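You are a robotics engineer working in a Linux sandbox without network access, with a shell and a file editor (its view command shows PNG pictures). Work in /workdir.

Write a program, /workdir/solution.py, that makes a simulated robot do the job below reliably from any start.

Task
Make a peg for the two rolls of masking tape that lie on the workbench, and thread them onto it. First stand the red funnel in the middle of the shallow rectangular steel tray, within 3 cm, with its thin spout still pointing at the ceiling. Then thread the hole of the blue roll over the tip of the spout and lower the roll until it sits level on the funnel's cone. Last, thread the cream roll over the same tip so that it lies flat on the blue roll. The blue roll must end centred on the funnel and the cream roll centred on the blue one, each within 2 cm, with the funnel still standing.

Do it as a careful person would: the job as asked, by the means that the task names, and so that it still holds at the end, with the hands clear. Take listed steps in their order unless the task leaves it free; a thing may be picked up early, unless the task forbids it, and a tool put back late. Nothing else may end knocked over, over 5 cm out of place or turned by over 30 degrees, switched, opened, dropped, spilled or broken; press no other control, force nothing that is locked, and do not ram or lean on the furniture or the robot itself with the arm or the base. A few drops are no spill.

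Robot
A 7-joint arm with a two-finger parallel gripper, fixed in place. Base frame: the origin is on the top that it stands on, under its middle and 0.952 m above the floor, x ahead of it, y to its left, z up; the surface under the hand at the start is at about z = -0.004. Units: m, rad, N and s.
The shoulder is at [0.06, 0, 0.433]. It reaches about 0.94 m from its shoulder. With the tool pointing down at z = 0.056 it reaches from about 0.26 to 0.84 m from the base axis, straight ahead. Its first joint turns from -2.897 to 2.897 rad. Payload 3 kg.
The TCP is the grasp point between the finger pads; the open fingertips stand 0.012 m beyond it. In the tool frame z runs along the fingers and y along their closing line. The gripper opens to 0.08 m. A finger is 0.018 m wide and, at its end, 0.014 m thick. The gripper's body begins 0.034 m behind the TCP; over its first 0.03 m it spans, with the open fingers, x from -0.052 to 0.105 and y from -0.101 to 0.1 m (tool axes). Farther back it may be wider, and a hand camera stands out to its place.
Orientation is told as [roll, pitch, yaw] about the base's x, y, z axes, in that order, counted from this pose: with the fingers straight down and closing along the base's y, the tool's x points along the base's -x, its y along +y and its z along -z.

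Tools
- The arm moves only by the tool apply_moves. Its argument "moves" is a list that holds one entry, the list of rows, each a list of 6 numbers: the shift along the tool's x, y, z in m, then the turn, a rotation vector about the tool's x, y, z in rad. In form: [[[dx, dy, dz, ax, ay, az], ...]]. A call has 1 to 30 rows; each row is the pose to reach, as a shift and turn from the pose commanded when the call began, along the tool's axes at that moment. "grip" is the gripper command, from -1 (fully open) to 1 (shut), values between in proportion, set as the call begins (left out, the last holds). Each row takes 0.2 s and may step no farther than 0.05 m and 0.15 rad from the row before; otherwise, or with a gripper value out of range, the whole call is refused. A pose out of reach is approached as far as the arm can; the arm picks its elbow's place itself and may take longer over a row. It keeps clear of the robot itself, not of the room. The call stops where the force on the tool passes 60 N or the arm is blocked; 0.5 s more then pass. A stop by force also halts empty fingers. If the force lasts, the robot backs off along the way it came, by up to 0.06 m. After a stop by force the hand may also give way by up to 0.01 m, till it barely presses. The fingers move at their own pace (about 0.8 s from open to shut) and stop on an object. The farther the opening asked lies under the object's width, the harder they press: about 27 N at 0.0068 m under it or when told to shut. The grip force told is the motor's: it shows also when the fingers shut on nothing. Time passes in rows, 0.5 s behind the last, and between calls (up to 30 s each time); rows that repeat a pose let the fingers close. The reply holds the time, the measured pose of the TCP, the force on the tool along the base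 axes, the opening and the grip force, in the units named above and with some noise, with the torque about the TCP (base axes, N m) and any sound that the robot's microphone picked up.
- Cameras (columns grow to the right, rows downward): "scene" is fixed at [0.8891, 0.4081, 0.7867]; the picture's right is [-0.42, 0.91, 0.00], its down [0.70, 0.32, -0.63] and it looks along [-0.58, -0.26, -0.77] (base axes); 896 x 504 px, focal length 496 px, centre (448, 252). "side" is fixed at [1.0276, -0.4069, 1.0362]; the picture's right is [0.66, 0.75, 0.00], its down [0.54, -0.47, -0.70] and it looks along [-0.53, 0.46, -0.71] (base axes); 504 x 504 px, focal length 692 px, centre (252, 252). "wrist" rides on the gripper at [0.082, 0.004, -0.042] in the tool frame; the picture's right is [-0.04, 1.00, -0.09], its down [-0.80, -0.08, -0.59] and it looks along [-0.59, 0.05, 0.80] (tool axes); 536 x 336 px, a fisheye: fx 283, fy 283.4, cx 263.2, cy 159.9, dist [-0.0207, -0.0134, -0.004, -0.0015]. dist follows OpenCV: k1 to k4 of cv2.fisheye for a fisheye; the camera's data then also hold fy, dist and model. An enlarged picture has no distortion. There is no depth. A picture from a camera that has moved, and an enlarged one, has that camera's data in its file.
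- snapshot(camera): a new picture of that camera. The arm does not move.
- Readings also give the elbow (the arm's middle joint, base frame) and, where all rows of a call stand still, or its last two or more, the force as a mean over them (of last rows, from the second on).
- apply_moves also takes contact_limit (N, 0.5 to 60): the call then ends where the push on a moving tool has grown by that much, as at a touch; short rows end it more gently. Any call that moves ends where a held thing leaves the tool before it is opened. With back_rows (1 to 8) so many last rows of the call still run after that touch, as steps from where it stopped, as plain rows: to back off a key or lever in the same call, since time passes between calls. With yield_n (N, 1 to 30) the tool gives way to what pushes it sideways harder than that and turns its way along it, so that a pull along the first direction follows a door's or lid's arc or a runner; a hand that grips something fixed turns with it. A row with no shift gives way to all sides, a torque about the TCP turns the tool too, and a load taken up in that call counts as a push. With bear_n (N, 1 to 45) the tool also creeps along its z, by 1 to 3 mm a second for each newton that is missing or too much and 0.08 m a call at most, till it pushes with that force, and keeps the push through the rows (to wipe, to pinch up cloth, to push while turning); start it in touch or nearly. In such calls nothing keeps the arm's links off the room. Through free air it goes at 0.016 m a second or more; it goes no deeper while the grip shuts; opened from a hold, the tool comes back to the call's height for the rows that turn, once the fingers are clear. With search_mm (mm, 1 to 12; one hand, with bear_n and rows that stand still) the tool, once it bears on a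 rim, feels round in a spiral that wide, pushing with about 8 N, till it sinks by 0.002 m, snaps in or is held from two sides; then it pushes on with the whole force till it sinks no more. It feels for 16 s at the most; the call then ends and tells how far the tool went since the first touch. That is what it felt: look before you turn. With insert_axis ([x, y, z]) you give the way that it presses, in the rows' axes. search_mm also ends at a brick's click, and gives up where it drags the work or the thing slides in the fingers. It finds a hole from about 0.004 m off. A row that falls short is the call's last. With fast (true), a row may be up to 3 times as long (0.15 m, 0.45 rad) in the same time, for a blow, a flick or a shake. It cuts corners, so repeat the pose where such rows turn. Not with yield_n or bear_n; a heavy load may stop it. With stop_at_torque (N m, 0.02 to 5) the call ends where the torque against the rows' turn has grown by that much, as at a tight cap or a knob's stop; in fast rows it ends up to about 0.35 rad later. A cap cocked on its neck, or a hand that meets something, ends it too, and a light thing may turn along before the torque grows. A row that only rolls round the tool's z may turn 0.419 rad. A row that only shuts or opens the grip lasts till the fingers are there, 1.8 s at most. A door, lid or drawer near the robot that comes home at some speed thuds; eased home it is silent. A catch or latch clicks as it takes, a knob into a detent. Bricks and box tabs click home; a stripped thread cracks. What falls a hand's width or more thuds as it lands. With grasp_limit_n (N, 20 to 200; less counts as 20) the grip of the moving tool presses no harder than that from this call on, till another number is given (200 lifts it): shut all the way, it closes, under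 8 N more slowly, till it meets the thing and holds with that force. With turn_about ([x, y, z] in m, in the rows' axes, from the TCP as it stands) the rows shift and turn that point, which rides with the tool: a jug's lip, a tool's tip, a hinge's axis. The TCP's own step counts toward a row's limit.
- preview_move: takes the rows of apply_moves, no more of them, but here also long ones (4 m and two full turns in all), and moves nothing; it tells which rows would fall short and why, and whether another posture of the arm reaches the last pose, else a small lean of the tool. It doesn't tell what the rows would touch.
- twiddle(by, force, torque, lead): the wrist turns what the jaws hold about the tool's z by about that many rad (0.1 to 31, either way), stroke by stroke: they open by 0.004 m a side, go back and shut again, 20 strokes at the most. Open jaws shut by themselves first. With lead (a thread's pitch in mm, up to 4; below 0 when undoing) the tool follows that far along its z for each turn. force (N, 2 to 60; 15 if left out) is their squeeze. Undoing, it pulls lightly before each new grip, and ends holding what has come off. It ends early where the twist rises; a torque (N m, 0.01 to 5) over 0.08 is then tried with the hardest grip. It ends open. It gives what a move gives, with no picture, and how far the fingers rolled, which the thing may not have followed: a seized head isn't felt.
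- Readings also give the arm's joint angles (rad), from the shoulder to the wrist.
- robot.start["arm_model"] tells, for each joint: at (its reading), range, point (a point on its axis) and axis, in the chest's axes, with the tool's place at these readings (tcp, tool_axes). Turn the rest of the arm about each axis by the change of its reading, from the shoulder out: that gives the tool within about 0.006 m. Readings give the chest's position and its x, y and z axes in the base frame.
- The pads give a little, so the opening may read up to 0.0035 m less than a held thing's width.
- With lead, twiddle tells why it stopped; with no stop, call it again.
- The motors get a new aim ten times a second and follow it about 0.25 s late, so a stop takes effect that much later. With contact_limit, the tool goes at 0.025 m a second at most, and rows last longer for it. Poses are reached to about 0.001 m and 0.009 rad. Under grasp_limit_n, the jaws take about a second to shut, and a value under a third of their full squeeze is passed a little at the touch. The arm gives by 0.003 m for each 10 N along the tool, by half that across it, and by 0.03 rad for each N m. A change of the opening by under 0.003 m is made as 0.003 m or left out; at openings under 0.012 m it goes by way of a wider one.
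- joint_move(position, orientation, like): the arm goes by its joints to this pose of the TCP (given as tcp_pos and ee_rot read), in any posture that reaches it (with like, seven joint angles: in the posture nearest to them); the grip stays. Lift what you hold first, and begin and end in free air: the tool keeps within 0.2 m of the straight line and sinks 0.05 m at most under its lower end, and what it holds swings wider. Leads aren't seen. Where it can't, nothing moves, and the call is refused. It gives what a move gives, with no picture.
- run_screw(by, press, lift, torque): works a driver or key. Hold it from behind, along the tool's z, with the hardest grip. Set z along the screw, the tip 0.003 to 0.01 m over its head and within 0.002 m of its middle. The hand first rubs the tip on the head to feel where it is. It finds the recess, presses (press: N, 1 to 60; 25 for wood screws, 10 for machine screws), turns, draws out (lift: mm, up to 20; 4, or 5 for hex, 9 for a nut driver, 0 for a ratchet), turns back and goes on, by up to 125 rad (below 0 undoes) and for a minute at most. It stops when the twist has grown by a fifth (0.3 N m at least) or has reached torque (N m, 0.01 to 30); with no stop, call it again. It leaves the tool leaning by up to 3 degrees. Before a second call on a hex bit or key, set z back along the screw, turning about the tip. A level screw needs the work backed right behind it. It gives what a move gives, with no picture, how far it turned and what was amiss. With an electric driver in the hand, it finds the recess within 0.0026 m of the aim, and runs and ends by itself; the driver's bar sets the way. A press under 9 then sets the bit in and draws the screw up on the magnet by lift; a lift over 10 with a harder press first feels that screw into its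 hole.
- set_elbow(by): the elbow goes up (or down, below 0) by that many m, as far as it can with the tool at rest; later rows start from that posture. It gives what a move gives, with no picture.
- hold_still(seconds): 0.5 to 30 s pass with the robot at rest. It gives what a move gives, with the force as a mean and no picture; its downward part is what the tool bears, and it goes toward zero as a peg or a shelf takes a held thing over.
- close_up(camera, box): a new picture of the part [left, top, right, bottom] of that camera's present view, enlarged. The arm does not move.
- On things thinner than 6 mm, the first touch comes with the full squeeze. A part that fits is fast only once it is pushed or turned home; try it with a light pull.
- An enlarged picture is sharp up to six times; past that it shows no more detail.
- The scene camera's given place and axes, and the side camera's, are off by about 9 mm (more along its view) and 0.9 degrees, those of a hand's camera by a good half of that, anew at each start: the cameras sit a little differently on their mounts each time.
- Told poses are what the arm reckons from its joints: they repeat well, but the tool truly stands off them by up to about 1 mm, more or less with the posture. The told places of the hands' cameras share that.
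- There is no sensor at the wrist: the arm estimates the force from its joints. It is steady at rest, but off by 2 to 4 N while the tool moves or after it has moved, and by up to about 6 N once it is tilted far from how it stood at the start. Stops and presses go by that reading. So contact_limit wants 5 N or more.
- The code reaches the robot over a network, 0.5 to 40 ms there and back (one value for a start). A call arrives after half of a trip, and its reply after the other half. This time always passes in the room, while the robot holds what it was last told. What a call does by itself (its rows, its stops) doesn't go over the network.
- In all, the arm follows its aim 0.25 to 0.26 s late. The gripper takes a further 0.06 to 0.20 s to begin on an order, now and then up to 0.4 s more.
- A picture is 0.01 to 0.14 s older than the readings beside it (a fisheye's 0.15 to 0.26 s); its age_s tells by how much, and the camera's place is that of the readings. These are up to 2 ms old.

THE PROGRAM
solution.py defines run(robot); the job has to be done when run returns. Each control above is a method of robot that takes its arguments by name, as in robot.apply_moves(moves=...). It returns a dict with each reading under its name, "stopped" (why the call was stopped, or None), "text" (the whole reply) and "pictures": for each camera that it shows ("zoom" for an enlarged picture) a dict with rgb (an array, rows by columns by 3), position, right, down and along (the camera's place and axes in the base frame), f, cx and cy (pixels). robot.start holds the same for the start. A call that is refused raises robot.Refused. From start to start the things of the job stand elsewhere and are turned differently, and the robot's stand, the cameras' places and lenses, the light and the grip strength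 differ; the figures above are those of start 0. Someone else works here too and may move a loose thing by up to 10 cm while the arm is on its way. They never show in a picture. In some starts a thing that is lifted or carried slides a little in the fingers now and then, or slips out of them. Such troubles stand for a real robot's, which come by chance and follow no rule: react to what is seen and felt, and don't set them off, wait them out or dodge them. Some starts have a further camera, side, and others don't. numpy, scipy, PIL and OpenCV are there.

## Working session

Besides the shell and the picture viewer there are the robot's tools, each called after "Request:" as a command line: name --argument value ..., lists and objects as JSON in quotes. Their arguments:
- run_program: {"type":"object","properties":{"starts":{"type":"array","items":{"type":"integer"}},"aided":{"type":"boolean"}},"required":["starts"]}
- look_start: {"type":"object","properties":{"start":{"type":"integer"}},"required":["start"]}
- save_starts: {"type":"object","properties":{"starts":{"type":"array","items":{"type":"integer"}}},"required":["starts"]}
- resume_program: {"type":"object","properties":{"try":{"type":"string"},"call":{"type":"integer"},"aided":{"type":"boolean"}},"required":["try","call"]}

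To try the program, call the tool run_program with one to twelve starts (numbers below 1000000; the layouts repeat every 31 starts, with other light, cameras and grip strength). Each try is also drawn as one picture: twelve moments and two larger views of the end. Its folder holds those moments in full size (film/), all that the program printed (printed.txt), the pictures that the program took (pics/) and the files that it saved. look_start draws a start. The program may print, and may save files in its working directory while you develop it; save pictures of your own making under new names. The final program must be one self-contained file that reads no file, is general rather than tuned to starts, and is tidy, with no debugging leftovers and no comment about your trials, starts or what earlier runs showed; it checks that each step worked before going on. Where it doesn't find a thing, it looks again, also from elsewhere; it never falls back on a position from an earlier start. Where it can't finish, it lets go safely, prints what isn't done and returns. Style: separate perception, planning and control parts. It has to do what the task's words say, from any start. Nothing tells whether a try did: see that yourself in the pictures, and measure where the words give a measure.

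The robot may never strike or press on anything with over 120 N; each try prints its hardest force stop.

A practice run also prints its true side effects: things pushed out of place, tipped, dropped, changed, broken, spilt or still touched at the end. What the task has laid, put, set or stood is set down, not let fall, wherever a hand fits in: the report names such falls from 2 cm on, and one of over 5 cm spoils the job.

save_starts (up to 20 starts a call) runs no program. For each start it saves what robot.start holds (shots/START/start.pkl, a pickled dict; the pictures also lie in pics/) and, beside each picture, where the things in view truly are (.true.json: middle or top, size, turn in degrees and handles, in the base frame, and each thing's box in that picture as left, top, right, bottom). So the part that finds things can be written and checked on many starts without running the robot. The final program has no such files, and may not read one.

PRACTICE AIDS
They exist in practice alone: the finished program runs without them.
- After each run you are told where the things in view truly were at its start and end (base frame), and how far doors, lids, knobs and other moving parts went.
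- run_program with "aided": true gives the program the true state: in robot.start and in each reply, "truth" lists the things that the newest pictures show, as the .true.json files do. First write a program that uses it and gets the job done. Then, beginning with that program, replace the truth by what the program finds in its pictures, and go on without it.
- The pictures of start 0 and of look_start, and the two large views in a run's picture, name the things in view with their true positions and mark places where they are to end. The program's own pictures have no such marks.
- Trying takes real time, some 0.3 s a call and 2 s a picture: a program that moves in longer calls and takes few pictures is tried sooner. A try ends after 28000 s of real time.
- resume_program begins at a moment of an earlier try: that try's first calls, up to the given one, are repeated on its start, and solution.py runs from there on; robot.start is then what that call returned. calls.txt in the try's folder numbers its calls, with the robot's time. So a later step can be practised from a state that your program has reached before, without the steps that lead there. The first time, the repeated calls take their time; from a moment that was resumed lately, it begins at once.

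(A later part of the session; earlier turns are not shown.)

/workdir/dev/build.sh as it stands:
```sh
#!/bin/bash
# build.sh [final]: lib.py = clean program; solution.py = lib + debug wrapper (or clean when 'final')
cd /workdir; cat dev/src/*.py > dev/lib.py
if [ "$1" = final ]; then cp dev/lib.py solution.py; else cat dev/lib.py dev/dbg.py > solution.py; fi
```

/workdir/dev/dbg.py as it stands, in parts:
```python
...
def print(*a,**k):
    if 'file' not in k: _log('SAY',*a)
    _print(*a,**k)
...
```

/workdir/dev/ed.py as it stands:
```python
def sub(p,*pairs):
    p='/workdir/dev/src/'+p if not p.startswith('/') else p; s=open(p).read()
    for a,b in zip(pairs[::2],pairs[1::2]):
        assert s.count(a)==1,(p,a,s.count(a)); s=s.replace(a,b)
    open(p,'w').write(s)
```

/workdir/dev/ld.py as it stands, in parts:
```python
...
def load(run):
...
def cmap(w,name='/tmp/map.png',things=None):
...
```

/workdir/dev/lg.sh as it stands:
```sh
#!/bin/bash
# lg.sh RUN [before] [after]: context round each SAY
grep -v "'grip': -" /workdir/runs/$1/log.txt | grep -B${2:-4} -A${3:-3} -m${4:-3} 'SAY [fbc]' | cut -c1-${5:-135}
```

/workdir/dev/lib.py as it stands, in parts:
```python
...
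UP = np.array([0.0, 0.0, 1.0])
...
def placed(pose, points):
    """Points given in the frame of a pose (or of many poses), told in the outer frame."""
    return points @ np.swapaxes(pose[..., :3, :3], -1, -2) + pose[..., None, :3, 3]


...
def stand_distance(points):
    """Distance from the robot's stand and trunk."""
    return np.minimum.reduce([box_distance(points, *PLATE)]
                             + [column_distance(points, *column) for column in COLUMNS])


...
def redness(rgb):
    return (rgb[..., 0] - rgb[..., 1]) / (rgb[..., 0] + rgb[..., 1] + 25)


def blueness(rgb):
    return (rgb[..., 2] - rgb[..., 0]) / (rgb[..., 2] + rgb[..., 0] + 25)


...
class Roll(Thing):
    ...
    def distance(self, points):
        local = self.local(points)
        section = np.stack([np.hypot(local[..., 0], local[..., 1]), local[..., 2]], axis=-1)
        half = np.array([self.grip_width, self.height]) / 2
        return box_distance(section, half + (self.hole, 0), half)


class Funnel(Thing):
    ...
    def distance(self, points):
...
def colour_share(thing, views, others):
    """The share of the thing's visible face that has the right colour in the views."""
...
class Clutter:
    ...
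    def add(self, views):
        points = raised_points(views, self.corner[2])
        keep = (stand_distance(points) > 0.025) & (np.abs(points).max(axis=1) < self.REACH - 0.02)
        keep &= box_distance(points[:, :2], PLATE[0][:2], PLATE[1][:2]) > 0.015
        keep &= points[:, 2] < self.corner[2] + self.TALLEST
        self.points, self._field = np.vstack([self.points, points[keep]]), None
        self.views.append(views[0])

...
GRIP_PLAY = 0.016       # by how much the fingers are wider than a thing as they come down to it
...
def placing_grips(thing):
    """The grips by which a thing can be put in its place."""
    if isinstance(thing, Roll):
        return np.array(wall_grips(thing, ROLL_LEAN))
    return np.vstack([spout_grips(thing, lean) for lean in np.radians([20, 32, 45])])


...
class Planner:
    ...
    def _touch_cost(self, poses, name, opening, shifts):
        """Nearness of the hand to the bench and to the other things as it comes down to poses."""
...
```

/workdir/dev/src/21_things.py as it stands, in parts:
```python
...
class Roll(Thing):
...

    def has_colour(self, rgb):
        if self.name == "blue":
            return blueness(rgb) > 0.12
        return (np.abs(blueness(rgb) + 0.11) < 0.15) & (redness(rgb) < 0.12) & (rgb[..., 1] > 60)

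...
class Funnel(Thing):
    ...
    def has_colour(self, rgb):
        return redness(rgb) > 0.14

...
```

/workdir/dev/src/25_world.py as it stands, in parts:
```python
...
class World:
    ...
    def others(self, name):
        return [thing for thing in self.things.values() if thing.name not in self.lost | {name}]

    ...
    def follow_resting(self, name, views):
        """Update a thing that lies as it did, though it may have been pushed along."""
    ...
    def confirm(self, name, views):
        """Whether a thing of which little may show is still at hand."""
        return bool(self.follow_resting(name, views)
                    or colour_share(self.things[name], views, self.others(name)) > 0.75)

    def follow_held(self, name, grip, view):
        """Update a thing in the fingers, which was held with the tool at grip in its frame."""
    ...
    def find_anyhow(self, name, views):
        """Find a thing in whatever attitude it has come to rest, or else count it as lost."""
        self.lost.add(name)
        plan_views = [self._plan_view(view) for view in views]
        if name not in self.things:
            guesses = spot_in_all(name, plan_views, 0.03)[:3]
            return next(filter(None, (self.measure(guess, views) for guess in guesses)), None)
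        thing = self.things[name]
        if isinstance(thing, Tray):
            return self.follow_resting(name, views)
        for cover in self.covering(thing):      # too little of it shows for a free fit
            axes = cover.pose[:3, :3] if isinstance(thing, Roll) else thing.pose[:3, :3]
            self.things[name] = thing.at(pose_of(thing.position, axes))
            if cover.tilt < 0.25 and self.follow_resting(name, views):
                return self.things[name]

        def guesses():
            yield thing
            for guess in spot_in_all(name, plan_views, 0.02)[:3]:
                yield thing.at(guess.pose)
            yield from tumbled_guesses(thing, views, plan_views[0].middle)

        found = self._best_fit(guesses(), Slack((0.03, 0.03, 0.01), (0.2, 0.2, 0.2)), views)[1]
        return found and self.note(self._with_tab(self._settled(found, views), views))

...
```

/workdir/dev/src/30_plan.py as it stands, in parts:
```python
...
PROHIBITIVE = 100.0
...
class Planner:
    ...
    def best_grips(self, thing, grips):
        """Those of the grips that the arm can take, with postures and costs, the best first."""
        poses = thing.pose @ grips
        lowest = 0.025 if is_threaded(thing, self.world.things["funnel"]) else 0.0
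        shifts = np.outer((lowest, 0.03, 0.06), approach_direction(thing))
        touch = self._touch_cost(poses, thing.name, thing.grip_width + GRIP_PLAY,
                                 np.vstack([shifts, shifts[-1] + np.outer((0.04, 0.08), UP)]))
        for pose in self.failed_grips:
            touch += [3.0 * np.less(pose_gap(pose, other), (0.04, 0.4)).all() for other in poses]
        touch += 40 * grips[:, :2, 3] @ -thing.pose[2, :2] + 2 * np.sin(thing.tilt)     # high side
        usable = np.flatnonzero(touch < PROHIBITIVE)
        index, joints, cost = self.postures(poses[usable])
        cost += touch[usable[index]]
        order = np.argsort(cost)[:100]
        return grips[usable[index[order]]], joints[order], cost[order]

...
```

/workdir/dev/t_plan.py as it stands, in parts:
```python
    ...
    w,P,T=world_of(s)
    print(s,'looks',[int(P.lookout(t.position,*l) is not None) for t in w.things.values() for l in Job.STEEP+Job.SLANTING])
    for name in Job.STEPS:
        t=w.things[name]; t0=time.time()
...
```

```bash
cd /workdir && sed -i 's/Job.STEEP+Job.SLANTING/Scout.STEEP+Scout.SLANTING/; s/Job.STEPS/STEPS/' dev/t_plan.py && python - <<'E'
import sys; sys.path.insert(0,'dev')
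from ed import sub
sub('21_things.py','''    def has_colour(self, rgb):
        return (np.abs(redness(rgb)) < 0.12) & (np.abs(blueness(rgb)) < 0.2)
''','''    def has_colour(self, rgb):
        return np.ones(rgb.shape[:-1], bool)        # steel mirrors any colour
''')
sub('25_world.py','''        self.lost.add(name)
        plan_views''','''        self.lost.add(name)
        if not views:
            return None
        plan_views''',
'''        """Whether a thing of which little may show is still at hand."""
        return bool(self.follow_resting(name, views)
                    or colour_share(self.things[name], views, self.others(name)) > 0.75)
''','''        """Whether a thing of which little may show is still at hand."""
        thing = self.things[name]
        return bool(self.follow_resting(name, views) or not isinstance(thing, Tray)
                    and colour_share(thing, views, self.others(name)) > 0.75)
''')
sub('30_plan.py','''        usable = np.flatnonzero(touch < PROHIBITIVE)
''','''        usable = np.flatnonzero(touch < PROHIBITIVE)
        if not len(usable):
            return [], [], []
''')
E
dev/build.sh && nproc && time (for s in 0 1 2 3 4 5 6 7 8 9 10 11 12 13 14 15 16 17 18 19; do echo $s; done | OMP_NUM_THREADS=1 xargs -P 4 -I{} sh -c 'python dev/t_plan.py {} > /tmp/tp_{}.txt 2>&1'); for s in $(seq 0 19); do cut -c1-150 /tmp/tp_$s.txt; done
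```

```text
2
0 looks [1, 1, 1, 1, 1, 1, 1, 1, 1, 1, 1, 1, 1, 1, 1, 1]
   funnel [ 0.68  0.18 -0.  ] 0.7s cost 0.00 head 115->124 lean 45 zmax 0.15 q [ 0.11  1.01 -0.    1.45  0.82  1.15  0.71]
   blue [ 0.23  0.12 -0.  ] 0.5s cost 0.69 head 180->150 lean 50 zmax 0.19 q [ 0.25  0.73  0.01  2.59  0.31  0.69 -0.06]
   cream [ 0.2  -0.06 -0.  ] 0.5s cost 0.57 head -150->-165 lean 50 zmax 0.19 q [-0.32  0.74  0.05  2.61 -0.97  0.77  0.26]
1 looks [1, 1, 1, 1, 1, 1, 1, 1, 1, 1, 1, 1, 1, 1, 1, 1]
   funnel [ 0.65  0.52 -0.  ] 0.8s cost 0.04 head -18->15 lean 20 zmax 0.15 q [ 0.76  1.2   0.02  1.09 -0.49  0.75 -1.72]
   blue [ 0.47  0.34 -0.  ] 0.6s cost 0.63 head -60->-60 lean 50 zmax 0.18 q [ 0.9   1.05 -0.01  1.62 -0.92  1.1  -0.49]
   cream [ 0.31 -0.05 -0.  ] 0.6s cost 0.36 head 135->135 lean 50 zmax 0.18 q [-0.47  0.75 -0.    2.45  0.34  0.81 -0.03]
2 looks [1, 1, 1, 1, 1, 1, 1, 1, 1, 1, 1, 1, 1, 1, 1, 1]
   funnel [ 0.66 -0.47 -0.01] 0.7s cost 0.16 head -72->0 lean 20 zmax 0.14 q [-0.68  1.08  0.03  1.38 -0.53  0.44 -2.1 ]
   blue [ 0.26 -0.07 -0.01] 0.5s cost 0.88 head 150->150 lean 50 zmax 0.17 q [-0.24  0.77 -0.    2.47  0.31  0.78 -0.04]
   cream [ 0.17 -0.16 -0.01] 0.5s cost 1.10 head 165->135 lean 50 zmax 0.17 q [-0.81  0.77 -0.04  2.5  -0.63  0.75  0.06]
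3 looks [1, 1, 1, 1, 1, 1, 1, 1, 1, 1, 1, 1, 1, 1, 1, 1]
   funnel [ 0.79  0.41 -0.01] 0.7s cost 0.01 head 3->-12 lean 32 zmax 0.15 q [ 0.53  1.31 -0.03  0.98 -0.58  0.41 -2.18]
   blue [ 0.23 -0.15 -0.01] 0.6s cost 0.64 head 75->75 lean 50 zmax 0.18 q [-0.91  0.76 -0.03  2.44  0.96  0.85 -0.08]
   cream [ 0.34  0.1  -0.01] 0.7s cost 0.09 head 120->120 lean 50 zmax 0.18 q [-0.04  0.75 -0.    2.53  1.12  0.8  -0.17]
4 looks [1, 1, 1, 1, 1, 1, 1, 1, 1, 1, 1, 1, 1, 1, 1, 1]
   funnel [ 0.28 -0.02 -0.  ] 0.6s cost 0.01 head 168->163 lean 45 zmax 0.15 q [-0.04  0.44 -0.07  2.68  0.13  0.81 -0.04]
   blue [ 0.79 -0.06 -0.  ] 0.6s cost 0.21 head 90->90 lean 50 zmax 0.19 q [-0.31  1.31  0.05  1.11  0.85  1.2   0.76]
relay
   cream [ 0.95  0.01 -0.  ] 1.4s cost 0.98 head -90->-60 lean 28 zmax 0.08 q [ 0.05  1.52 -0.06  0.8   0.08  0.33 -1.58]
5 looks [1, 1, 1, 1, 1, 1, 1, 1, 1, 1, 1, 1, 1, 1, 1, 1]
   funnel [ 0.83 -0.03 -0.  ] 0.8s cost 0.00 head -67->-70 lean 20 zmax 0.16 q [ 0.01  1.12 -0.01  1.21 -0.48  0.73 -1.61]
   blue [ 0.25  0.09 -0.  ] 0.6s cost 0.36 head -165->-165 lean 50 zmax 0.18 q [ 0.55  0.74 -0.01  2.48  0.31  0.8  -0.04]
   cream [ 0.24 -0.1  -0.  ] 0.6s cost 0.28 head 165->165 lean 50 zmax 0.18 q [-0.59  0.74 -0.    2.48 -0.35  0.79  0.03]
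6 looks [1, 1, 1, 1, 1, 1, 1, 1, 1, 1, 1, 1, 1, 1, 1, 1]
   funnel [ 0.57  0.66 -0.01] 0.7s cost 0.05 head 37->77 lean 32 zmax 0.15 q [ 0.9   1.29 -0.01  1.05 -0.46  0.28 -2.48]
   blue [ 0.17  0.33 -0.01] 0.6s cost 0.26 head -75->-75 lean 50 zmax 0.18 q [ 1.54  0.83 -0.04  2.19 -0.27  0.98 -0.08]
   cream [ 0.26  0.13 -0.01] 0.6s cost 0.12 head 120->120 lean 50 zmax 0.18 q [ 0.19  0.76  0.03  2.5   1.36  0.82 -0.15]
7 looks [1, 1, 1, 1, 1, 1, 1, 1, 1, 1, 1, 1, 1, 1, 1, 1]
   funnel [ 0.08 -0.83 -0.01] 0.7s cost 0.07 head -54->-29 lean 45 zmax 0.14 q [-1.54  1.34 -0.02  0.96  1.26  0.46  1.47]
   blue [ 0.1  -0.21 -0.01] 0.6s cost 1.43 head 90->120 lean 50 zmax 0.16 q [-1.29  0.77 -0.01  2.46  0.3   0.79 -0.04]
   cream [-0.06 -0.21 -0.01] 0.6s cost 1.16 head 105->105 lean 50 zmax 0.16 q [-1.94  0.78 -0.03  2.4  -0.66  0.82  0.02]
8 looks [1, 1, 1, 1, 1, 1, 1, 1, 1, 1, 1, 1, 1, 1, 1, 1]
   funnel [ 0.62  0.42 -0.01] 0.7s cost 0.06 head -18->-62 lean 45 zmax 0.14 q [ 0.73  0.96 -0.01  1.6  -1.43  0.66 -0.87]
   blue [ 0.3   0.07 -0.01] 0.6s cost 0.88 head 135->135 lean 50 zmax 0.17 q [-0.04  0.76 -0.05  2.54  0.83  0.78 -0.18]
   cream [ 0.42 -0.03 -0.01] 0.6s cost 0.57 head 135->135 lean 50 zmax 0.17 q [-0.18  0.88 -0.    2.04  0.52  1.06  0.14]
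9 looks [1, 1, 1, 1, 1, 1, 1, 1, 1, 1, 1, 1, 1, 1, 1, 1]
   funnel [ 0.57 -0.66 -0.  ] 0.7s cost 0.16 head -88->-161 lean 32 zmax 0.16 q [-0.9   1.3   0.01  0.96 -0.7   0.52 -1.95]
   blue [ 0.19 -0.32 -0.  ] 0.6s cost 0.28 head 60->60 lean 50 zmax 0.19 q [-1.51  0.78  0.03  2.29  0.56  0.92  0.07]
   cream [ 0.02 -0.43 -0.  ] 0.6s cost 0.14 head 30->30 lean 50 zmax 0.19 q [-1.94  0.86  0.01  2.04  0.58  1.06  0.17]
10 looks [1, 1, 1, 1, 1, 1, 1, 1, 1, 1, 1, 1, 1, 1, 1, 1]
   funnel [ 0.31  0.13 -0.  ] 0.7s cost 0.00 head 166->174 lean 45 zmax 0.15 q [ 0.31  0.49 -0.01  2.55  0.5   0.88  0.07]
   blue [ 0.7   0.49 -0.  ] 0.6s cost 0.36 head 105->120 lean 50 zmax 0.18 q [0.48 1.37 0.1  1.04 1.1  0.86 0.99]
   cream [ 0.56  0.62 -0.  ] 0.6s cost 0.43 head 75->120 lean 50 zmax 0.18 q [0.77 1.46 0.15 0.9  1.5  0.28 1.18]
11 looks [1, 1, 1, 1, 1, 1, 1, 1, 1, 1, 1, 1, 1, 1, 1, 1]
   funnel [ 0.46  0.6  -0.  ] 0.7s cost 0.04 head 147->-179 lean 45 zmax 0.14 q [0.81 1.2  0.01 1.11 0.85 1.17 0.9 ]
   blue [ 0.13  0.29 -0.  ] 0.6s cost 1.63 head -135->-135 lean 50 zmax 0.17 q [1.28 0.81 0.   2.23 0.46 0.96 0.06]
   cream [ 0.21  0.14 -0.  ] 0.6s cost 1.24 head -165->-165 lean 50 zmax 0.17 q [ 0.47  0.75 -0.01  2.56  0.25  0.72 -0.06]
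12 looks [1, 1, 1, 1, 1, 1, 1, 1, 1, 1, 1, 1, 1, 1, 1, 1]
   funnel [ 0.28  0.76 -0.01] 0.7s cost 0.00 head 17->11 lean 20 zmax 0.15 q [ 1.33  1.24 -0.01  1.02 -0.43  0.75 -1.81]
   blue [ 0.26  0.38 -0.01] 0.6s cost 0.46 head -30->-30 lean 50 zmax 0.18 q [ 1.37  0.81  0.    2.27 -1.19  0.9  -0.08]
   cream [ 0.28  0.17 -0.01] 0.6s cost 0.25 head 180->180 lean 50 zmax 0.18 q [ 0.36  0.78  0.    2.4   0.37  0.84 -0.02]
13 looks [1, 1, 1, 1, 1, 1, 1, 1, 1, 1, 1, 1, 1, 1, 1, 1]
   funnel [ 0.59  0.48 -0.  ] 0.8s cost 0.09 head 144->-161 lean 45 zmax 0.16 q [ 0.56  1.26 -0.    0.97  0.74  1.35  0.85]
   blue [ 0.27  0.04 -0.  ] 0.5s cost 0.26 head 90->90 lean 50 zmax 0.19 q [-0.25  0.73  0.02  2.58  1.48  0.83 -0.22]
   cream [ 0.28 -0.21 -0.  ] 0.4s cost 0.11 head 105->105 lean 50 zmax 0.19 q [-0.79  0.8  -0.    2.2   0.47  0.99  0.08]
14 looks [1, 1, 1, 1, 1, 1, 1, 1, 1, 1, 1, 1, 1, 1, 1, 1]
   funnel [ 0.24  0.15 -0.01] 0.7s cost 1.56 head -169->115 lean 45 zmax 0.14 q [ 0.59  0.48 -0.02  2.63  0.38  0.82  0.  ]
   blue [ 0.54  0.41 -0.01] 0.6s cost 0.87 head -60->-60 lean 50 zmax 0.17 q [ 0.89  1.35 -0.01  1.04 -0.84  1.28 -0.73]
   cream [ 0.46  0.53 -0.01] 0.7s cost 0.57 head -45->-45 lean 50 zmax 0.17 q [ 1.14  1.16 -0.    1.41 -0.9   1.16 -0.59]
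15 looks [1, 1, 1, 1, 1, 1, 1, 1, 1, 1, 1, 1, 1, 1, 1, 1]
   funnel [ 0.42 -0.76 -0.  ] 0.7s cost 0.04 head -87->-112 lean 32 zmax 0.15 q [-1.08  1.32 -0.09  0.98 -0.4   0.36 -2.36]
   blue [ 0.03 -0.22 -0.  ] 0.6s cost 0.41 head 15->15 lean 50 zmax 0.18 q [-1.91  0.74 -0.02  2.48  1.02  0.84 -0.1 ]
   cream [-0.16 -0.3  -0.  ] 0.6s cost 0.17 head 15->15 lean 50 zmax 0.18 q [-2.28  0.89 -0.01  1.99  0.51  1.1   0.16]
16 looks [1, 1, 1, 1, 1, 1, 1, 1, 1, 1, 1, 1, 1, 1, 1, 1]
   funnel [ 0.81  0.07 -0.01] 0.8s cost 0.18 head -62->-139 lean 45 zmax 0.14 q [ 0.22  1.16 -0.    1.24 -1.1   0.87 -1.03]
   blue [ 0.31  0.14 -0.01] 0.6s cost 1.10 head -105->-105 lean 50 zmax 0.16 q [ 0.63  0.81 -0.01  2.28 -0.65  0.91 -0.05]
   cream [ 0.27 -0.03 -0.01] 0.5s cost 0.76 head 135->135 lean 50 zmax 0.16 q [-0.49  0.76  0.03  2.57  0.36  0.69 -0.06]
17 looks [1, 1, 1, 1, 1, 1, 1, 1, 1, 1, 1, 1, 1, 1, 1, 1]
   funnel [ 0.36 -0.69 -0.  ] 0.8s cost 0.01 head -122->-136 lean 20 zmax 0.15 q [-1.13  1.05  0.    1.37 -0.54  0.6  -1.71]
   blue [ 0.01 -0.33 -0.  ] 0.5s cost 0.63 head 45->45 lean 50 zmax 0.18 q [-1.95  0.8  -0.02  2.26  0.38  0.96  0.03]
   cream [-0.08 -0.2  -0.  ] 0.5s cost 0.79 head 105->75 lean 50 zmax 0.18 q [-2.    0.76 -0.04  2.41 -0.72  0.83  0.  ]
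18 looks [1, 1, 1, 1, 1, 1, 1, 1, 1, 1, 1, 1, 1, 1, 1, 1]
   funnel [ 0.63  0.39 -0.01] 0.8s cost 0.08 head 65->117 lean 32 zmax 0.15 q [0.64 0.89 0.   1.71 1.43 0.25 1.29]
   blue [ 0.32  0.17 -0.01] 0.6s cost 0.25 head -90->-90 lean 50 zmax 0.18 q [ 0.77  0.81 -0.02  2.23 -0.76  0.93 -0.1 ]
   cream [ 0.26 -0.21 -0.01] 0.6s cost 0.07 head 180->180 lean 50 zmax 0.18 q [-0.7   0.81 -0.    2.26 -0.66  0.93 -0.06]
19 looks [1, 1, 1, 1, 1, 1, 1, 1, 1, 1, 1, 1, 1, 1, 1, 1]
   funnel [ 0.87  0.12 -0.01] 0.6s cost 0.02 head -12->-35 lean 20 zmax 0.16 q [ 0.15  1.23  0.01  1.07 -0.26  0.53 -2.58]
   blue [ 0.23  0.15 -0.01] 0.6s cost 0.72 head 180->150 lean 50 zmax 0.18 q [ 0.33  0.75  0.03  2.56  0.39  0.71 -0.06]
   cream [ 0.34 -0.03 -0.01] 0.5s cost 0.12 head 135->135 lean 50 zmax 0.18 q [-0.42  0.77  0.    2.4   0.38  0.84 -0.01]
real	0m15.459s
user	0m28.700s
sys	0m1.818s
```

Request:
run_program --starts '[4,7,8,12,13,14,15,16]' --aided true

```text
start 4: the program ran to its end; ended at 314 s after 237 calls; force stops 0; side effects: none; picture: runs/014_start4/film.png
truly, at the start (base frame, m): funnel middle [0.268, -0.029, 0.064], turned -132.0 degrees; drip tray top [0.537, 0.087, 0.001], turned -149.0 degrees; masking tape middle [0.787, -0.059, 0.01], turned 116.0 degrees; masking tape middle [0.948, 0.014, 0.01], turned -2.0 degrees; jointing paste tube middle [0.485, -0.316, 0.011], turned 164.0 degrees; red screwdriver middle [0.509, -0.373, 0.003], turned -10.0 degrees; crumpled tissue middle [0.339, -0.42, 0.006], its own corners [[0.369, -0.389, -0.001], [0.329, -0.395, -0.001], [0.292, -0.445, -0.002], [0.372, -0.428, -0.001]], 91% lying open; oil can trigger middle [0.557, -0.455, 0.053], turned to -0.0 degrees (shut 0.0, open 12.0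); oily rag middle [0.506, -0.397, -0.001], its own corners [[0.639, -0.247, -0.002], [0.314, -0.243, -0.002], [0.457, -0.612, -0.002], [0.724, -0.472, -0.002]], 100% lying open; thickest hex key middle [0.34, -0.424, 0.001], turned -82.0 degrees; yellow oil can middle [0.592, -0.395, 0.029], turned -74.0 degrees; black pump head middle [0.574, -0.423, 0.024], turned -74.0 degrees; measuring beaker middle [0.194, -0.174, 0.023], turned -141.0 degrees; yellow spout middle [0.605, -0.318, 0.003], turned 147.0 degrees; thinnest hex key middle [0.426, -0.46, 0.0], turned -107.0 degrees; pump outlet middle [0.541, -0.485, 0.033], turned to -0.0 degrees (shut 0.0, open 4.0)
truly, at the end (base frame, m): funnel middle [0.188, -0.021, 0.064], turned -131.0 degrees; drip tray top [0.537, 0.087, 0.001], turned -149.0 degrees; masking tape middle [0.787, -0.059, 0.01], turned 116.0 degrees; masking tape middle [0.948, 0.014, 0.01], turned -2.0 degrees; green bottle cap middle [0.805, 0.125, 0.161], turned 116.0 degrees; steel drip tray middle [0.537, 0.087, 0.006], turned -149.0 degrees; machine oil bottle middle [0.805, 0.125, 0.082], turned 116.0 degrees
truly, parts that move: oil can trigger turns from 0 (shut) to 12 (open) degrees: -0 at the start, -0 to -0 on the way, -0 at the end; pump outlet turns from 0 (shut) to 4 (open) degrees: -0 at the start, -0 to -0 on the way, -0 at the end
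funnel: it is no longer where it was
funnel: there is no clear way to take it
funnel: there is no clear way to take it
funnel: there is no clear way to take it
funnel: there is no clear way to take it
funnel: there is no clear way to take it
funnel: there is no clear way to take it
funnel: there is no clear way to take it
funnel: there is no clear way to take it
funnel: there is no clear way to take it
funnel: there is no clear way to take it
funnel: there is no clear way to take it
funnel: there is no clear way to take it
funnel: there is no clear way to take it
Not done: standing the funnel in the middle of the tray; seating the blue roll on the funnel; laying the cream roll on the blue one

start 7: the program ran to its end; ended at 267 s after 199 calls; force stops 0; side effects: none; picture: runs/014_start7/film.png
truly, at the start (base frame, m): funnel middle [0.072, -0.836, 0.049], turned -159.0 degrees; drip tray top [0.041, -0.511, -0.006], turned 34.0 degrees; masking tape middle [0.101, -0.21, 0.002], turned -28.0 degrees; masking tape middle [-0.059, -0.206, 0.002], turned -119.0 degrees; steel drip tray middle [0.041, -0.511, -0.001], turned 34.0 degrees
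truly, at the end (base frame, m): funnel middle [0.026, -0.522, 0.053], turned -133.0 degrees; drip tray top [0.041, -0.511, -0.006], turned 34.0 degrees; masking tape middle [0.032, -0.515, 0.036], turned 17.0 degrees; masking tape middle [0.031, -0.515, 0.06], turned -142.0 degrees; steel drip tray middle [0.041, -0.511, -0.001], turned 34.0 degrees
truly, parts that move: vice jaw slides from 0 (shut) to 75 (open) mm: 0 at the start, 0 to 0 on the way, 0 at the end; vice screw bar turns from 0 (shut) to 200 (open) degrees: 0 at the start, 0 to 0 on the way, 0 at the end; oil can trigger turns from 0 (shut) to 12 (open) degrees: -0 at the start, -0 to -0 on the way, -0 at the end; pump outlet turns from 0 (shut) to 4 (open) degrees: -0 at the start, -0 to -0 on the way, -0 at the end
blue: stopped in row 5: the held thing left the tool; the commanded pose is now the measured one
cream: stopped in row 4: the held thing left the tool; the commanded pose is now the measured one
Done: both rolls are on the funnel.

start 8: the program ran to its end; ended at 188 s after 147 calls; force stops 0; side effects: none; picture: runs/014_start8/film.png
truly, at the start (base frame, m): funnel middle [0.61, 0.414, 0.053], turned -138.0 degrees; drip tray top [0.483, 0.179, -0.003], turned -14.0 degrees; masking tape middle [0.302, 0.066, 0.005], turned 167.0 degrees; masking tape middle [0.416, -0.033, 0.005], turned -103.0 degrees; jointing paste tube middle [0.3, 0.416, 0.006], turned 26.0 degrees; yellow oil can middle [0.181, 0.405, 0.022], turned 154.0 degrees; red screwdriver middle [0.25, 0.44, -0.001], turned -144.0 degrees; yellow spout middle [0.218, 0.346, -0.002], turned 9.0 degrees; oil can trigger middle [0.168, 0.467, 0.043], turned to -0.0 degrees (shut 0.0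, open 12.0); steel drip tray middle [0.483, 0.179, 0.002], turned -14.0 degrees; small screw middle [0.233, 0.464, -0.003], turned -53.0 degrees; oily rag middle [0.237, 0.458, -0.005], its own corners [[0.238, 0.278, -0.006], [0.458, 0.47, -0.006], [0.142, 0.632, -0.006], [0.046, 0.378, -0.006]], 100% lying open; black pump head middle [0.176, 0.435, 0.018], turned 154.0 degrees; crumpled tissue middle [0.335, 0.573, 0.001], its own corners [[0.334, 0.535, -0.005], [0.357, 0.563, -0.005], [0.352, 0.619, -0.006], [0.309, 0.559, -0.005]], 91% lying open; pump outlet middle [0.161, 0.496, 0.025], turned to -0.0 degrees (shut 0.0, open 4.0); thickest hex key middle [0.332, 0.576, -0.003], turned 136.0 degrees
truly, at the end (base frame, m): funnel middle [0.49, 0.17, 0.057], turned 176.0 degrees; drip tray top [0.483, 0.179, -0.003], turned -14.0 degrees; masking tape middle [0.499, 0.17, 0.04], turned 176.0 degrees; masking tape middle [0.498, 0.169, 0.064], turned -105.0 degrees; lid middle [0.25, -0.144, 0.201], turned -112.0 degrees; steel drip tray middle [0.483, 0.179, 0.002], turned -14.0 degrees
truly, parts that move: oil can trigger turns from 0 (shut) to 12 (open) degrees: -0 at the start, -0 to -0 on the way, -0 at the end; pump outlet turns from 0 (shut) to 4 (open) degrees: -0 at the start, -0 to -0 on the way, -0 at the end; pump rod slides from 0 (shut) to 3 (open) mm: -0 at the start, -0 to -0 on the way, -0 at the end
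Done: both rolls are on the funnel.

start 12: the program ran to its end; ended at 233 s after 176 calls; force stops 0; side effects: none; picture: runs/014_start12/film.png
truly, at the start (base frame, m): funnel middle [0.287, 0.773, 0.055], turned 77.0 degrees; drip tray top [0.339, 0.558, -0.005], turned 59.0 degrees; masking tape middle [0.255, 0.38, 0.004], turned -8.0 degrees; masking tape middle [0.282, 0.169, 0.004], turned -83.0 degrees; lid middle [0.1, 0.77, 0.248], turned 138.0 degrees; jointing paste tube middle [-0.078, 0.496, 0.005], turned 67.0 degrees; steel drip tray middle [0.339, 0.558, 0.001], turned 59.0 degrees; yellow spout middle [-0.093, 0.382, -0.003], turned 50.0 degrees; deionised water bottle middle [0.1, 0.77, 0.124], turned 138.0 degrees; yellow oil can middle [-0.164, 0.403, 0.022], turned -166.0 degrees; red screwdriver middle [-0.134, 0.479, -0.002], turned -110.0 degrees; oily rag middle [-0.157, 0.484, -0.006], its own corners [[-0.029, 0.343, -0.008], [0.009, 0.65, -0.008], [-0.355, 0.554, -0.008], [-0.251, 0.286, -0.008]], 100% lying open; small screw middle [-0.164, 0.485, -0.004], turned -11.0 degrees; metal bottle cap middle [-0.144, 0.295, 0.0], turned 86.0 degrees; black pump head middle [-0.188, 0.423, 0.017], turned -166.0 degrees; oil can trigger middle [-0.217, 0.443, 0.044], turned to -0.0 degrees (shut 0.0, open 12.0)
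truly, at the end (base frame, m): funnel middle [0.35, 0.574, 0.059], turned 67.0 degrees; drip tray top [0.339, 0.558, -0.005], turned 59.0 degrees; masking tape middle [0.346, 0.564, 0.043], turned -2.0 degrees; masking tape middle [0.344, 0.562, 0.068], turned -85.0 degrees; steel drip tray middle [0.339, 0.558, 0.001], turned 59.0 degrees
truly, parts that move: oil can trigger turns from 0 (shut) to 12 (open) degrees: -0 at the start, -0 to -0 on the way, -0 at the end
cream: stopped in row 3: the held thing left the tool; the commanded pose is now the measured one
Done: both rolls are on the funnel.

start 13: the program ran to its end; ended at 278 s after 198 calls; force stops 0; side effects: none; picture: runs/014_start13/film.png
truly, at the start (base frame, m): funnel middle [0.595, 0.486, 0.066], turned 69.0 degrees; drip tray top [0.524, 0.111, 0.004], turned 136.0 degrees; masking tape middle [0.273, 0.043, 0.013], turned -151.0 degrees; masking tape middle [0.283, -0.209, 0.013], turned 65.0 degrees
truly, at the end (base frame, m): funnel middle [0.512, 0.118, 0.071], turned 120.0 degrees; drip tray top [0.524, 0.111, 0.004], turned 136.0 degrees; masking tape middle [0.517, 0.109, 0.052], turned -150.0 degrees; masking tape middle [0.516, 0.109, 0.079], turned 63.0 degrees; steel drip tray middle [0.524, 0.111, 0.009], turned 136.0 degrees
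blue: stopped in row 5: the held thing left the tool; the commanded pose is now the measured one
cream: stopped in row 4: the held thing left the tool; the commanded pose is now the measured one
Done: both rolls are on the funnel.

start 14: the program ran to its end; ended at 227 s after 173 calls; force stops 0; side effects: none; picture: runs/014_start14/film.png
truly, at the start (base frame, m): funnel middle [0.234, 0.158, 0.055], turned 146.0 degrees; drip tray top [0.372, 0.311, -0.001], turned 58.0 degrees; masking tape middle [0.543, 0.407, 0.007], turned -139.0 degrees; masking tape middle [0.46, 0.529, 0.007], turned -71.0 degrees; steel drip tray middle [0.372, 0.311, 0.004], turned 58.0 degrees; yellow spout middle [0.596, 0.135, 0.001], turned -169.0 degrees; lid middle [0.697, 0.618, 0.195], turned 77.0 degrees; jointing paste tube middle [0.517, 0.062, 0.008], turned -152.0 degrees; yellow oil can middle [0.635, 0.077, 0.024], turned -25.0 degrees; metal bottle cap middle [0.685, 0.167, 0.003], turned -134.0 degrees; motor oil bottle middle [0.697, 0.618, 0.099], turned 77.0 degrees
truly, at the end (base frame, m): funnel middle [0.383, 0.326, 0.059], turned 73.0 degrees; drip tray top [0.372, 0.311, -0.001], turned 58.0 degrees; masking tape middle [0.38, 0.317, 0.042], turned -167.0 degrees; masking tape middle [0.38, 0.316, 0.066], turned -56.0 degrees; steel drip tray middle [0.372, 0.311, 0.004], turned 58.0 degrees
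truly, parts that move: oil can trigger turns from 0 (shut) to 12 (open) degrees: -0 at the start, -0 to -0 on the way, -0 at the end; pump outlet turns from 0 (shut) to 4 (open) degrees: -0 at the start, -0 to -0 on the way, -0 at the end
blue: stopped in row 6: the held thing left the tool; the commanded pose is now the measured one
Done: both rolls are on the funnel.

start 15: the program ran to its end; ended at 196 s after 147 calls; force stops 0; side effects: none; picture: runs/014_start15/film.png
truly, at the start (base frame, m): funnel middle [0.425, -0.757, 0.062], turned 33.0 degrees; drip tray top [0.203, -0.568, 0.001], turned -172.0 degrees; masking tape middle [0.031, -0.222, 0.01], turned 124.0 degrees; masking tape middle [-0.161, -0.298, 0.01], turned -144.0 degrees; steel drip tray middle [0.203, -0.568, 0.006], turned -172.0 degrees
truly, at the end (base frame, m): funnel middle [0.212, -0.56, 0.066], turned 5.0 degrees; drip tray top [0.203, -0.569, 0.001], turned -172.0 degrees; masking tape middle [0.202, -0.561, 0.048], turned 125.0 degrees; masking tape middle [0.202, -0.564, 0.074], turned -141.0 degrees; steel drip tray middle [0.203, -0.569, 0.006], turned -172.0 degrees
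Done: both rolls are on the funnel.

start 16: the program ran to its end; ended at 188 s after 147 calls; force stops 0; side effects: none; picture: runs/014_start16/film.png
truly, at the start (base frame, m): funnel middle [0.807, 0.083, 0.051], turned 103.0 degrees; drip tray top [0.556, 0.014, -0.004], turned 14.0 degrees; masking tape middle [0.31, 0.135, 0.004], turned -157.0 degrees; masking tape middle [0.27, -0.025, 0.004], turned -24.0 degrees; steel drip tray middle [0.556, 0.014, 0.001], turned 14.0 degrees
truly, at the end (base frame, m): funnel middle [0.548, 0.005, 0.055], turned 177.0 degrees; drip tray top [0.556, 0.013, -0.004], turned 14.0 degrees; masking tape middle [0.557, 0.005, 0.038], turned -153.0 degrees; masking tape middle [0.557, 0.005, 0.062], turned -23.0 degrees; steel drip tray middle [0.556, 0.013, 0.001], turned 14.0 degrees; cross-head screwdriver middle [0.679, 0.395, 0.003], turned 123.0 degrees
truly, parts that move: vice jaw slides from 0 (shut) to 75 (open) mm: 0 at the start, 0 to 0 on the way, 0 at the end; vice screw bar turns from 0 (shut) to 200 (open) degrees: 0 at the start, 0 to 0 on the way, 0 at the end; oil can trigger turns from 0 (shut) to 12 (open) degrees: -0 at the start, -0 to -0 on the way, -0 at the end; pump outlet turns from 0 (shut) to 4 (open) degrees: -0 at the start, -0 to -0 on the way, -0 at the end; pump rod slides from 0 (shut) to 3 (open) mm: -0 at the start, -0 to -0 on the way, -0 at the end
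Done: both rolls are on the funnel.
```

```bash
cd /workdir; head -40 runs/014_start4/log.txt | cut -c1-170; dev/lg.sh 014_start13 6 6 2 170
```

```text
[51] measure v23 q0.96 0.3s funnel [275.4 -21.2  -2. ] tilt 0.0 ERR [ 0.4 -0.5  0.9] tilt 0 dyaw 2 [ 61.9 133.9]
[51] measure v23 q0.97 0.2s tray [537.2  86.9  -2. ] tilt 0.0 [106.1  73.8  18.6]
[51] measure v23 q0.96 0.4s blue [786.7 -59.3  -2. ] tilt 0.0 ERR [-0.3 -0.3  1.3] tilt 0 [60.1 40.6 26.7]
[51] measure v23 q0.97 0.3s cream [947.5  12.7  -2. ] tilt 0.0 ERR [-0.5 -1.3  1.4] tilt 0 [60.6 41.  27. ]
[51] calibrate True 8 [ 1.6 -1.4 -3.6 -8.9  4.8  7.3] bench -2.0 9.1s
[51] plan funnel 1.0s cost 0.01 head 170->163 lean 45 zmax 0.15 zmid 0.15 q [-0.   0.4 -0.1  2.7  0.1  0.8 -0. ]
[64] follow_resting v24 q0.96 0.1s funnel [275.6 -20.9  -1.8] tilt 0.0 ERR [ 0.6 -0.2  1.2] tilt 0 dyaw 2 
[65]   #64 apply_moves {'grip': 0.21} [0.2754, -0.0212, 0.2205] F [0.8, 0.6, -1.5] w 0.0312 0.0  [] 
[67] follow_resting v25 q0.94 0.1s funnel [195.4 -12.4  -1.8] tilt 0.0 ERR [0.5 0.3 1.1] tilt 0 dyaw 1 
[67] SAY funnel: it is no longer where it was
[71]   #68 apply_moves {'grip': -1.0} [0.2755, -0.0206, 0.3895] F [0.9, 2.7, -3.9] w 0.0796 0.1  [] 
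[79] find_anyhow v27 q0.95 0.4s funnel [195.2 -13.1  -2. ] tilt 0.0 ERR [ 0.6 -0.7  0.9] tilt 0 dyaw 3 
[88] follow_resting v29 q0.86 0.0s tray [537.2  86.9  -1.9] tilt 0.0 ERR [ 0.2 -0.1  1.4] tilt 0 
[88] find_anyhow v29 q0.86 0.1s tray [537.2  86.9  -1.9] tilt 0.0 ERR [ 0.2 -0.1  1.4] tilt 0 
[88] plan funnel 0.1s None
[88] plan funnel 0.1s None
[88] SAY funnel: there is no clear way to take it
[96] find_anyhow v31 q0.95 0.2s funnel [195.3 -13.1  -2. ] tilt 0.0 ERR [ 0.3 -0.4  0.9] tilt 0 dyaw 1 
[106] follow_resting v33 q0.86 0.1s tray [537.2  86.7  -1.8] tilt 0.0 ERR [ 0.2 -0.3  1.5] tilt 0 
[106] find_anyhow v33 q0.86 0.1s tray [537.2  86.7  -1.8] tilt 0.0 ERR [ 0.2 -0.3  1.5] tilt 0 
[106] plan funnel 0.3s None
[106] plan funnel 0.3s None
[106] SAY funnel: there is no clear way to take it
[114] find_anyhow v35 q0.95 0.2s funnel [195.1 -13.1  -2. ] tilt 0.0 ERR [ 0.5 -0.7  0.9] tilt 0 dyaw 3 
[124] follow_resting v37 q0.86 0.0s tray [537.1  86.6  -1.9] tilt 0.0 ERR [ 0.1 -0.4  1.4] tilt 0 
[124] find_anyhow v37 q0.86 0.1s tray [537.1  86.6  -1.9] tilt 0.0 ERR [ 0.1 -0.4  1.4] tilt 0 
[124] plan funnel 0.1s None
[124] plan funnel 0.1s None
[124] SAY funnel: there is no clear way to take it
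[132] find_anyhow v39 q0.96 0.2s funnel [195.1 -13.   -2. ] tilt 0.0 ERR [ 0.1 -0.3  0.9] tilt 0 dyaw 1 
[140] follow_resting v41 q0.86 0.1s tray [537.1  86.6  -1.9] tilt 0.0 ERR [ 0.1 -0.4  1.3] tilt 0 
[140] find_anyhow v41 q0.86 0.1s tray [537.1  86.6  -1.9] tilt 0.0 ERR [ 0.1 -0.4  1.3] tilt 0 
[140] plan funnel 0.1s None
[140] plan funnel 0.1s None
[140] SAY funnel: there is no clear way to take it
[149] find_anyhow v43 q0.95 0.2s funnel [195.3 -13.2  -2. ] tilt 0.0 ERR [ 0.7 -0.7  0.9] tilt 0 dyaw 3 
[158] follow_resting v45 q0.85 0.0s tray [537.   87.3  -1.9] tilt 0.0 ERR [-0.   0.3  1.4] tilt 0 
[158] find_anyhow v45 q0.85 0.1s tray [537.   87.3  -1.9] tilt 0.0 ERR [-0.   0.3  1.4] tilt 0 
[158] plan funnel 0.1s None
[158] plan funnel 0.1s None
[112] follow_resting v31 q0.99 0.0s blue [273.2  43.6   1. ] tilt 0.0 ERR [0.2 0.6 1.3] tilt 0 
[113]   #92 apply_moves {'grip': 0.11} [0.2624, -0.0066, 0.1504] F [-0.3, -1.4, 0.3] w 0.0357 0.0  [] 
[115] follow_resting v32 q0.99 0.0s blue [273.4  43.6   0.8] tilt 0.0 ERR [0.4 0.6 1.2] tilt 0 
[118]   #95 apply_moves {'contact_limit': 5} [0.2641, -0.0052, 0.0241] F [-0.7, 0.0, 1.6] w 0.0357 0.0  [] 
[119]   #96 apply_moves {'grip': 1.0} [0.2643, -0.005, 0.0252] F [-0.6, -0.8, 1.3] w 0.018 63.9  [] 
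[120]   #97 apply_moves {} [0.2633, -0.0053, 0.0695] F [0.8, 0.3, -1.2] w 0.0 48.4 stopped in row 5: the held thing left the tool; the commanded pose is  [] 
[120] SAY blue: stopped in row 5: the held thing left the tool; the commanded pose is now the measured one
[121]   #98 apply_moves {'grip': 0.28} [0.2619, -0.01, 0.0698] F [0.0, 1.9, -0.3] w 0.029 0.1  [] 
[136] find_anyhow v34 q0.98 0.4s blue [276.4  41.8   1. ] tilt 0.0 ERR [-0.6 -0.2  1.4] tilt 0 
[144] find_anyhow v36 q0.93 0.2s funnel [523.6 111.    5. ] tilt 0.0 ERR [-1.4  0.   1. ] tilt 0 dyaw 3 
[144] follow_resting v36 q0.84 0.1s tray [522.9 110.6   1.5] tilt 0.0 ERR [-1.1 -0.4  1.7] tilt 0 
[144] find_anyhow v36 q0.84 0.1s tray [522.9 110.6   1.5] tilt 0.0 ERR [-1.1 -0.4  1.7] tilt 0 
[144] plan blue 0.3s cost 0.27 head 90->90 lean 50 zmax 0.19 zmid 0.08 q [-0.2  0.7  0.   2.6  1.5  0.8 -0.2]
--
[196] follow_resting v44 q1.00 0.0s cream [ 284.4 -209.9    0.4] tilt 0.0 ERR [ 1.4 -0.9  0.8] tilt 0 
[197]   #147 apply_moves {'grip': 0.1} [0.2319, -0.212, 0.1493] F [-2.8, 0.4, 3.6] w 0.0357 0.0  [] 
[199] follow_resting v45 q1.00 0.0s cream [ 284.3 -209.7    0. ] tilt 0.0 ERR [ 1.3 -0.7  0.5] tilt 0 
[202]   #150 apply_moves {'contact_limit': 5} [0.2347, -0.2118, 0.0242] F [-1.8, -0.8, 2.9] w 0.0357 0.1  [] 
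[203]   #151 apply_moves {'grip': 1.0} [0.2347, -0.2115, 0.0238] F [-1.8, -0.7, 3.4] w 0.0197 64.3  [] 
[204]   #152 apply_moves {} [0.2348, -0.2123, 0.0648] F [-1.5, 0.3, 0.4] w 0.0 48.6 stopped in row 4: the held thing left the tool; the commanded pose is  [] 
[204] SAY cream: stopped in row 4: the held thing left the tool; the commanded pose is now the measured one
[205]   #153 apply_moves {'grip': 0.28} [0.2294, -0.2125, 0.0646] F [-1.2, -0.4, 1.3] w 0.029 0.1  [] 
[219] find_anyhow v47 q0.98 0.3s cream [ 284.1 -211.4    1. ] tilt 0.0 ERR [ 1.1 -1.4  1.4] tilt 0 
[230] find_anyhow v49 q0.99 0.1s blue [515.6 108.5  38.4] tilt 1.3 ERR [-0.7 -0.5 -0.2] tilt 2 
[230] follow_resting v49 q0.87 0.1s funnel [516.6 108.8   5.2] tilt 0.0 ERR [-1.4 -0.2  1.2] tilt 0 dyaw 4 
[230] find_anyhow v49 q0.87 0.1s funnel [516.6 108.8   5.2] tilt 0.0 ERR [-1.4 -0.2  1.2] tilt 0 dyaw 4 
[230] follow_resting v49 q0.81 0.1s tray [522.7 110.7   1.4] tilt 0.0 ERR [-1.3 -0.3  1.7] tilt 0 
```

View /workdir/runs/014_start4/film.png

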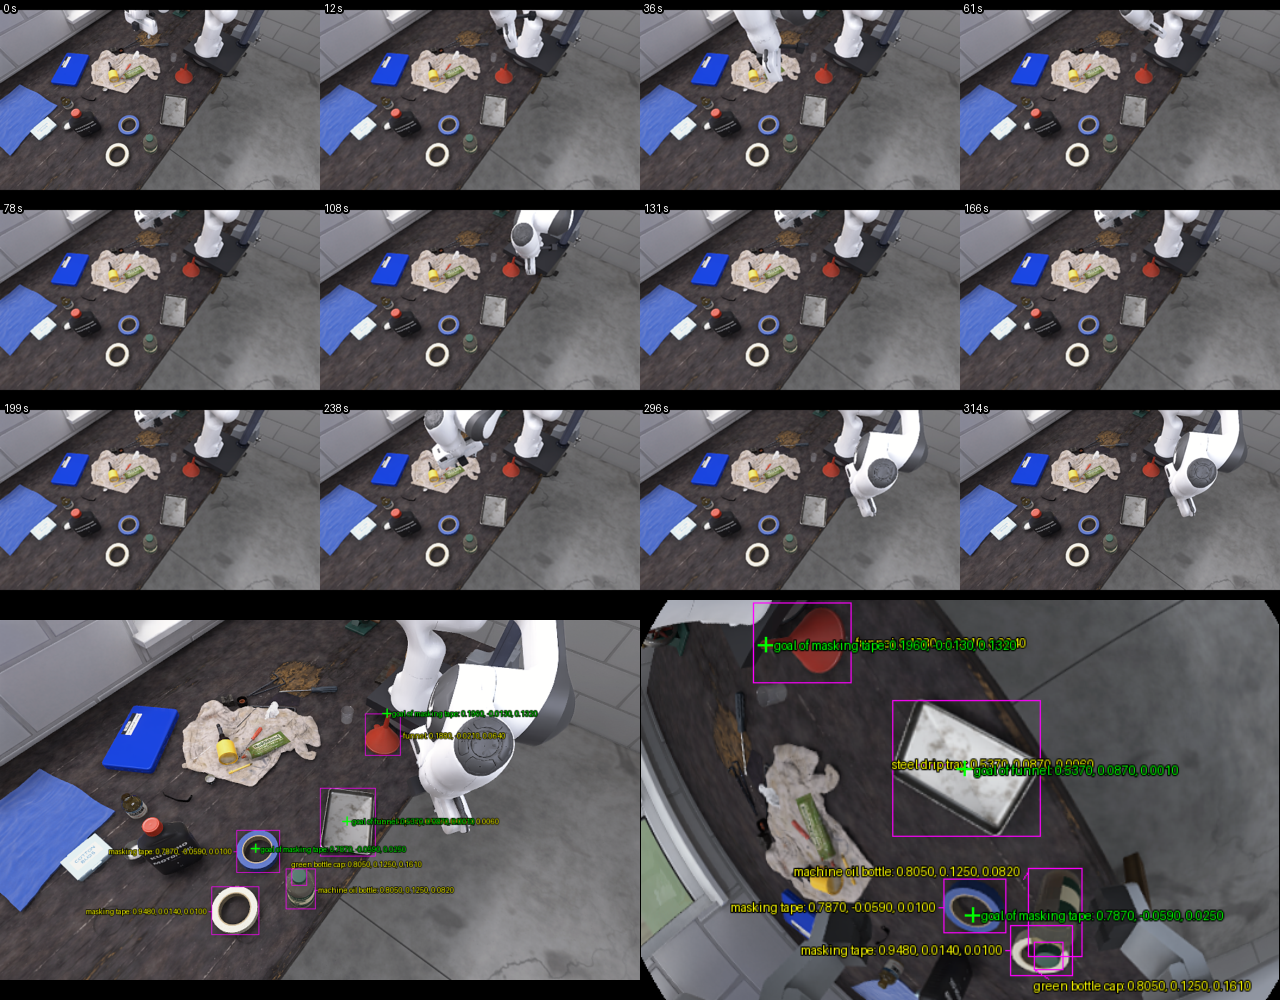

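```bash
cd /workdir && cat > /tmp/a.py <<'E'
import sys; sys.path.insert(0,'dev')
from ld import *
d,V,w,P=load('014_start4')
cmap(w)
t=w.things['funnel']; G=placing_grips(t); poses=t.pose@G
sh=np.outer((0,0.03,0.06,0.1,0.14),UP)
tc=P._touch_cost(poses,'funnel',t.grip_width+GRIP_PLAY,sh)
print(tc.reshape(3,-1).round(1))
balls=placed(poses,P.hand_balls[:,:3])+sh[:,None,None]
print((stand_distance(balls)-P.hand_balls[:,3]).min(axis=(0,2)).reshape(3,-1).round(3))
print((w.clutter.distance(balls)-P.hand_balls[:,3]).min(axis=(0,2)).reshape(3,-1).round(3))
p=w.clutter.points; m=np.linalg.norm(p[:,:2]-t.position[:2],axis=1)<0.12; print(p[m])
E
python /tmp/a.py
```

```text
[[103.5 107.3 113.1 116.6 120.  115.7 116.4 123.5 127.9 126.8 129.3 125.1 115.3 118.2 115.8 110.9 105.2 103.9 107.3 111.8 114.3 112.8 108.6 104.1]
 [103.7 105.2 111.2 116.7 122.  124.5 119.9 136.1 153.2 147.4 140.3 125.4 121.2 119.1 114.9 108.7 105.1 104.1 104.5 106.4 107.3 106.6 104.8   2.6]
 [103.6 104.8 109.2 116.1 121.3 131.6 125.2 133.7 157.6 147.6 142.4 122.1 125.8 118.8 113.5 106.7 105.2 104.1   2.8   1.9   2.    1.8   1.3   2.3]]
[[ 0.003 -0.013 -0.031 -0.04  -0.048 -0.038 -0.04  -0.055 -0.064 -0.062 -0.066 -0.058 -0.037 -0.044 -0.038 -0.025 -0.005  0.001 -0.013 -0.027 -0.034 -0.03  -0.017  0.   ]
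 [ 0.002 -0.005 -0.026 -0.04  -0.052 -0.057 -0.048 -0.078 -0.103 -0.095 -0.085 -0.059 -0.05  -0.046 -0.036 -0.018 -0.004  0.    -0.001 -0.01  -0.013 -0.011 -0.003  0.008]
 [ 0.003 -0.003 -0.02  -0.039 -0.051 -0.07  -0.058 -0.074 -0.109 -0.095 -0.088 -0.052 -0.06  -0.045 -0.032 -0.011 -0.005  0.     0.007  0.013  0.012  0.014  0.018  0.01 ]]
[[0.118 0.125 0.133 0.133 0.126 0.118 0.111 0.106 0.103 0.097 0.098 0.106 0.113 0.111 0.107 0.107 0.111 0.114 0.106 0.099 0.097 0.102 0.106 0.111]
 [0.117 0.125 0.133 0.133 0.125 0.117 0.11  0.104 0.099 0.09  0.088 0.093 0.104 0.094 0.088 0.088 0.093 0.103 0.094 0.088 0.09  0.098 0.104 0.11 ]
 [0.116 0.124 0.132 0.132 0.124 0.116 0.109 0.103 0.094 0.081 0.076 0.079 0.088 0.076 0.069 0.068 0.074 0.081 0.079 0.076 0.081 0.093 0.102 0.108]]
[]
```

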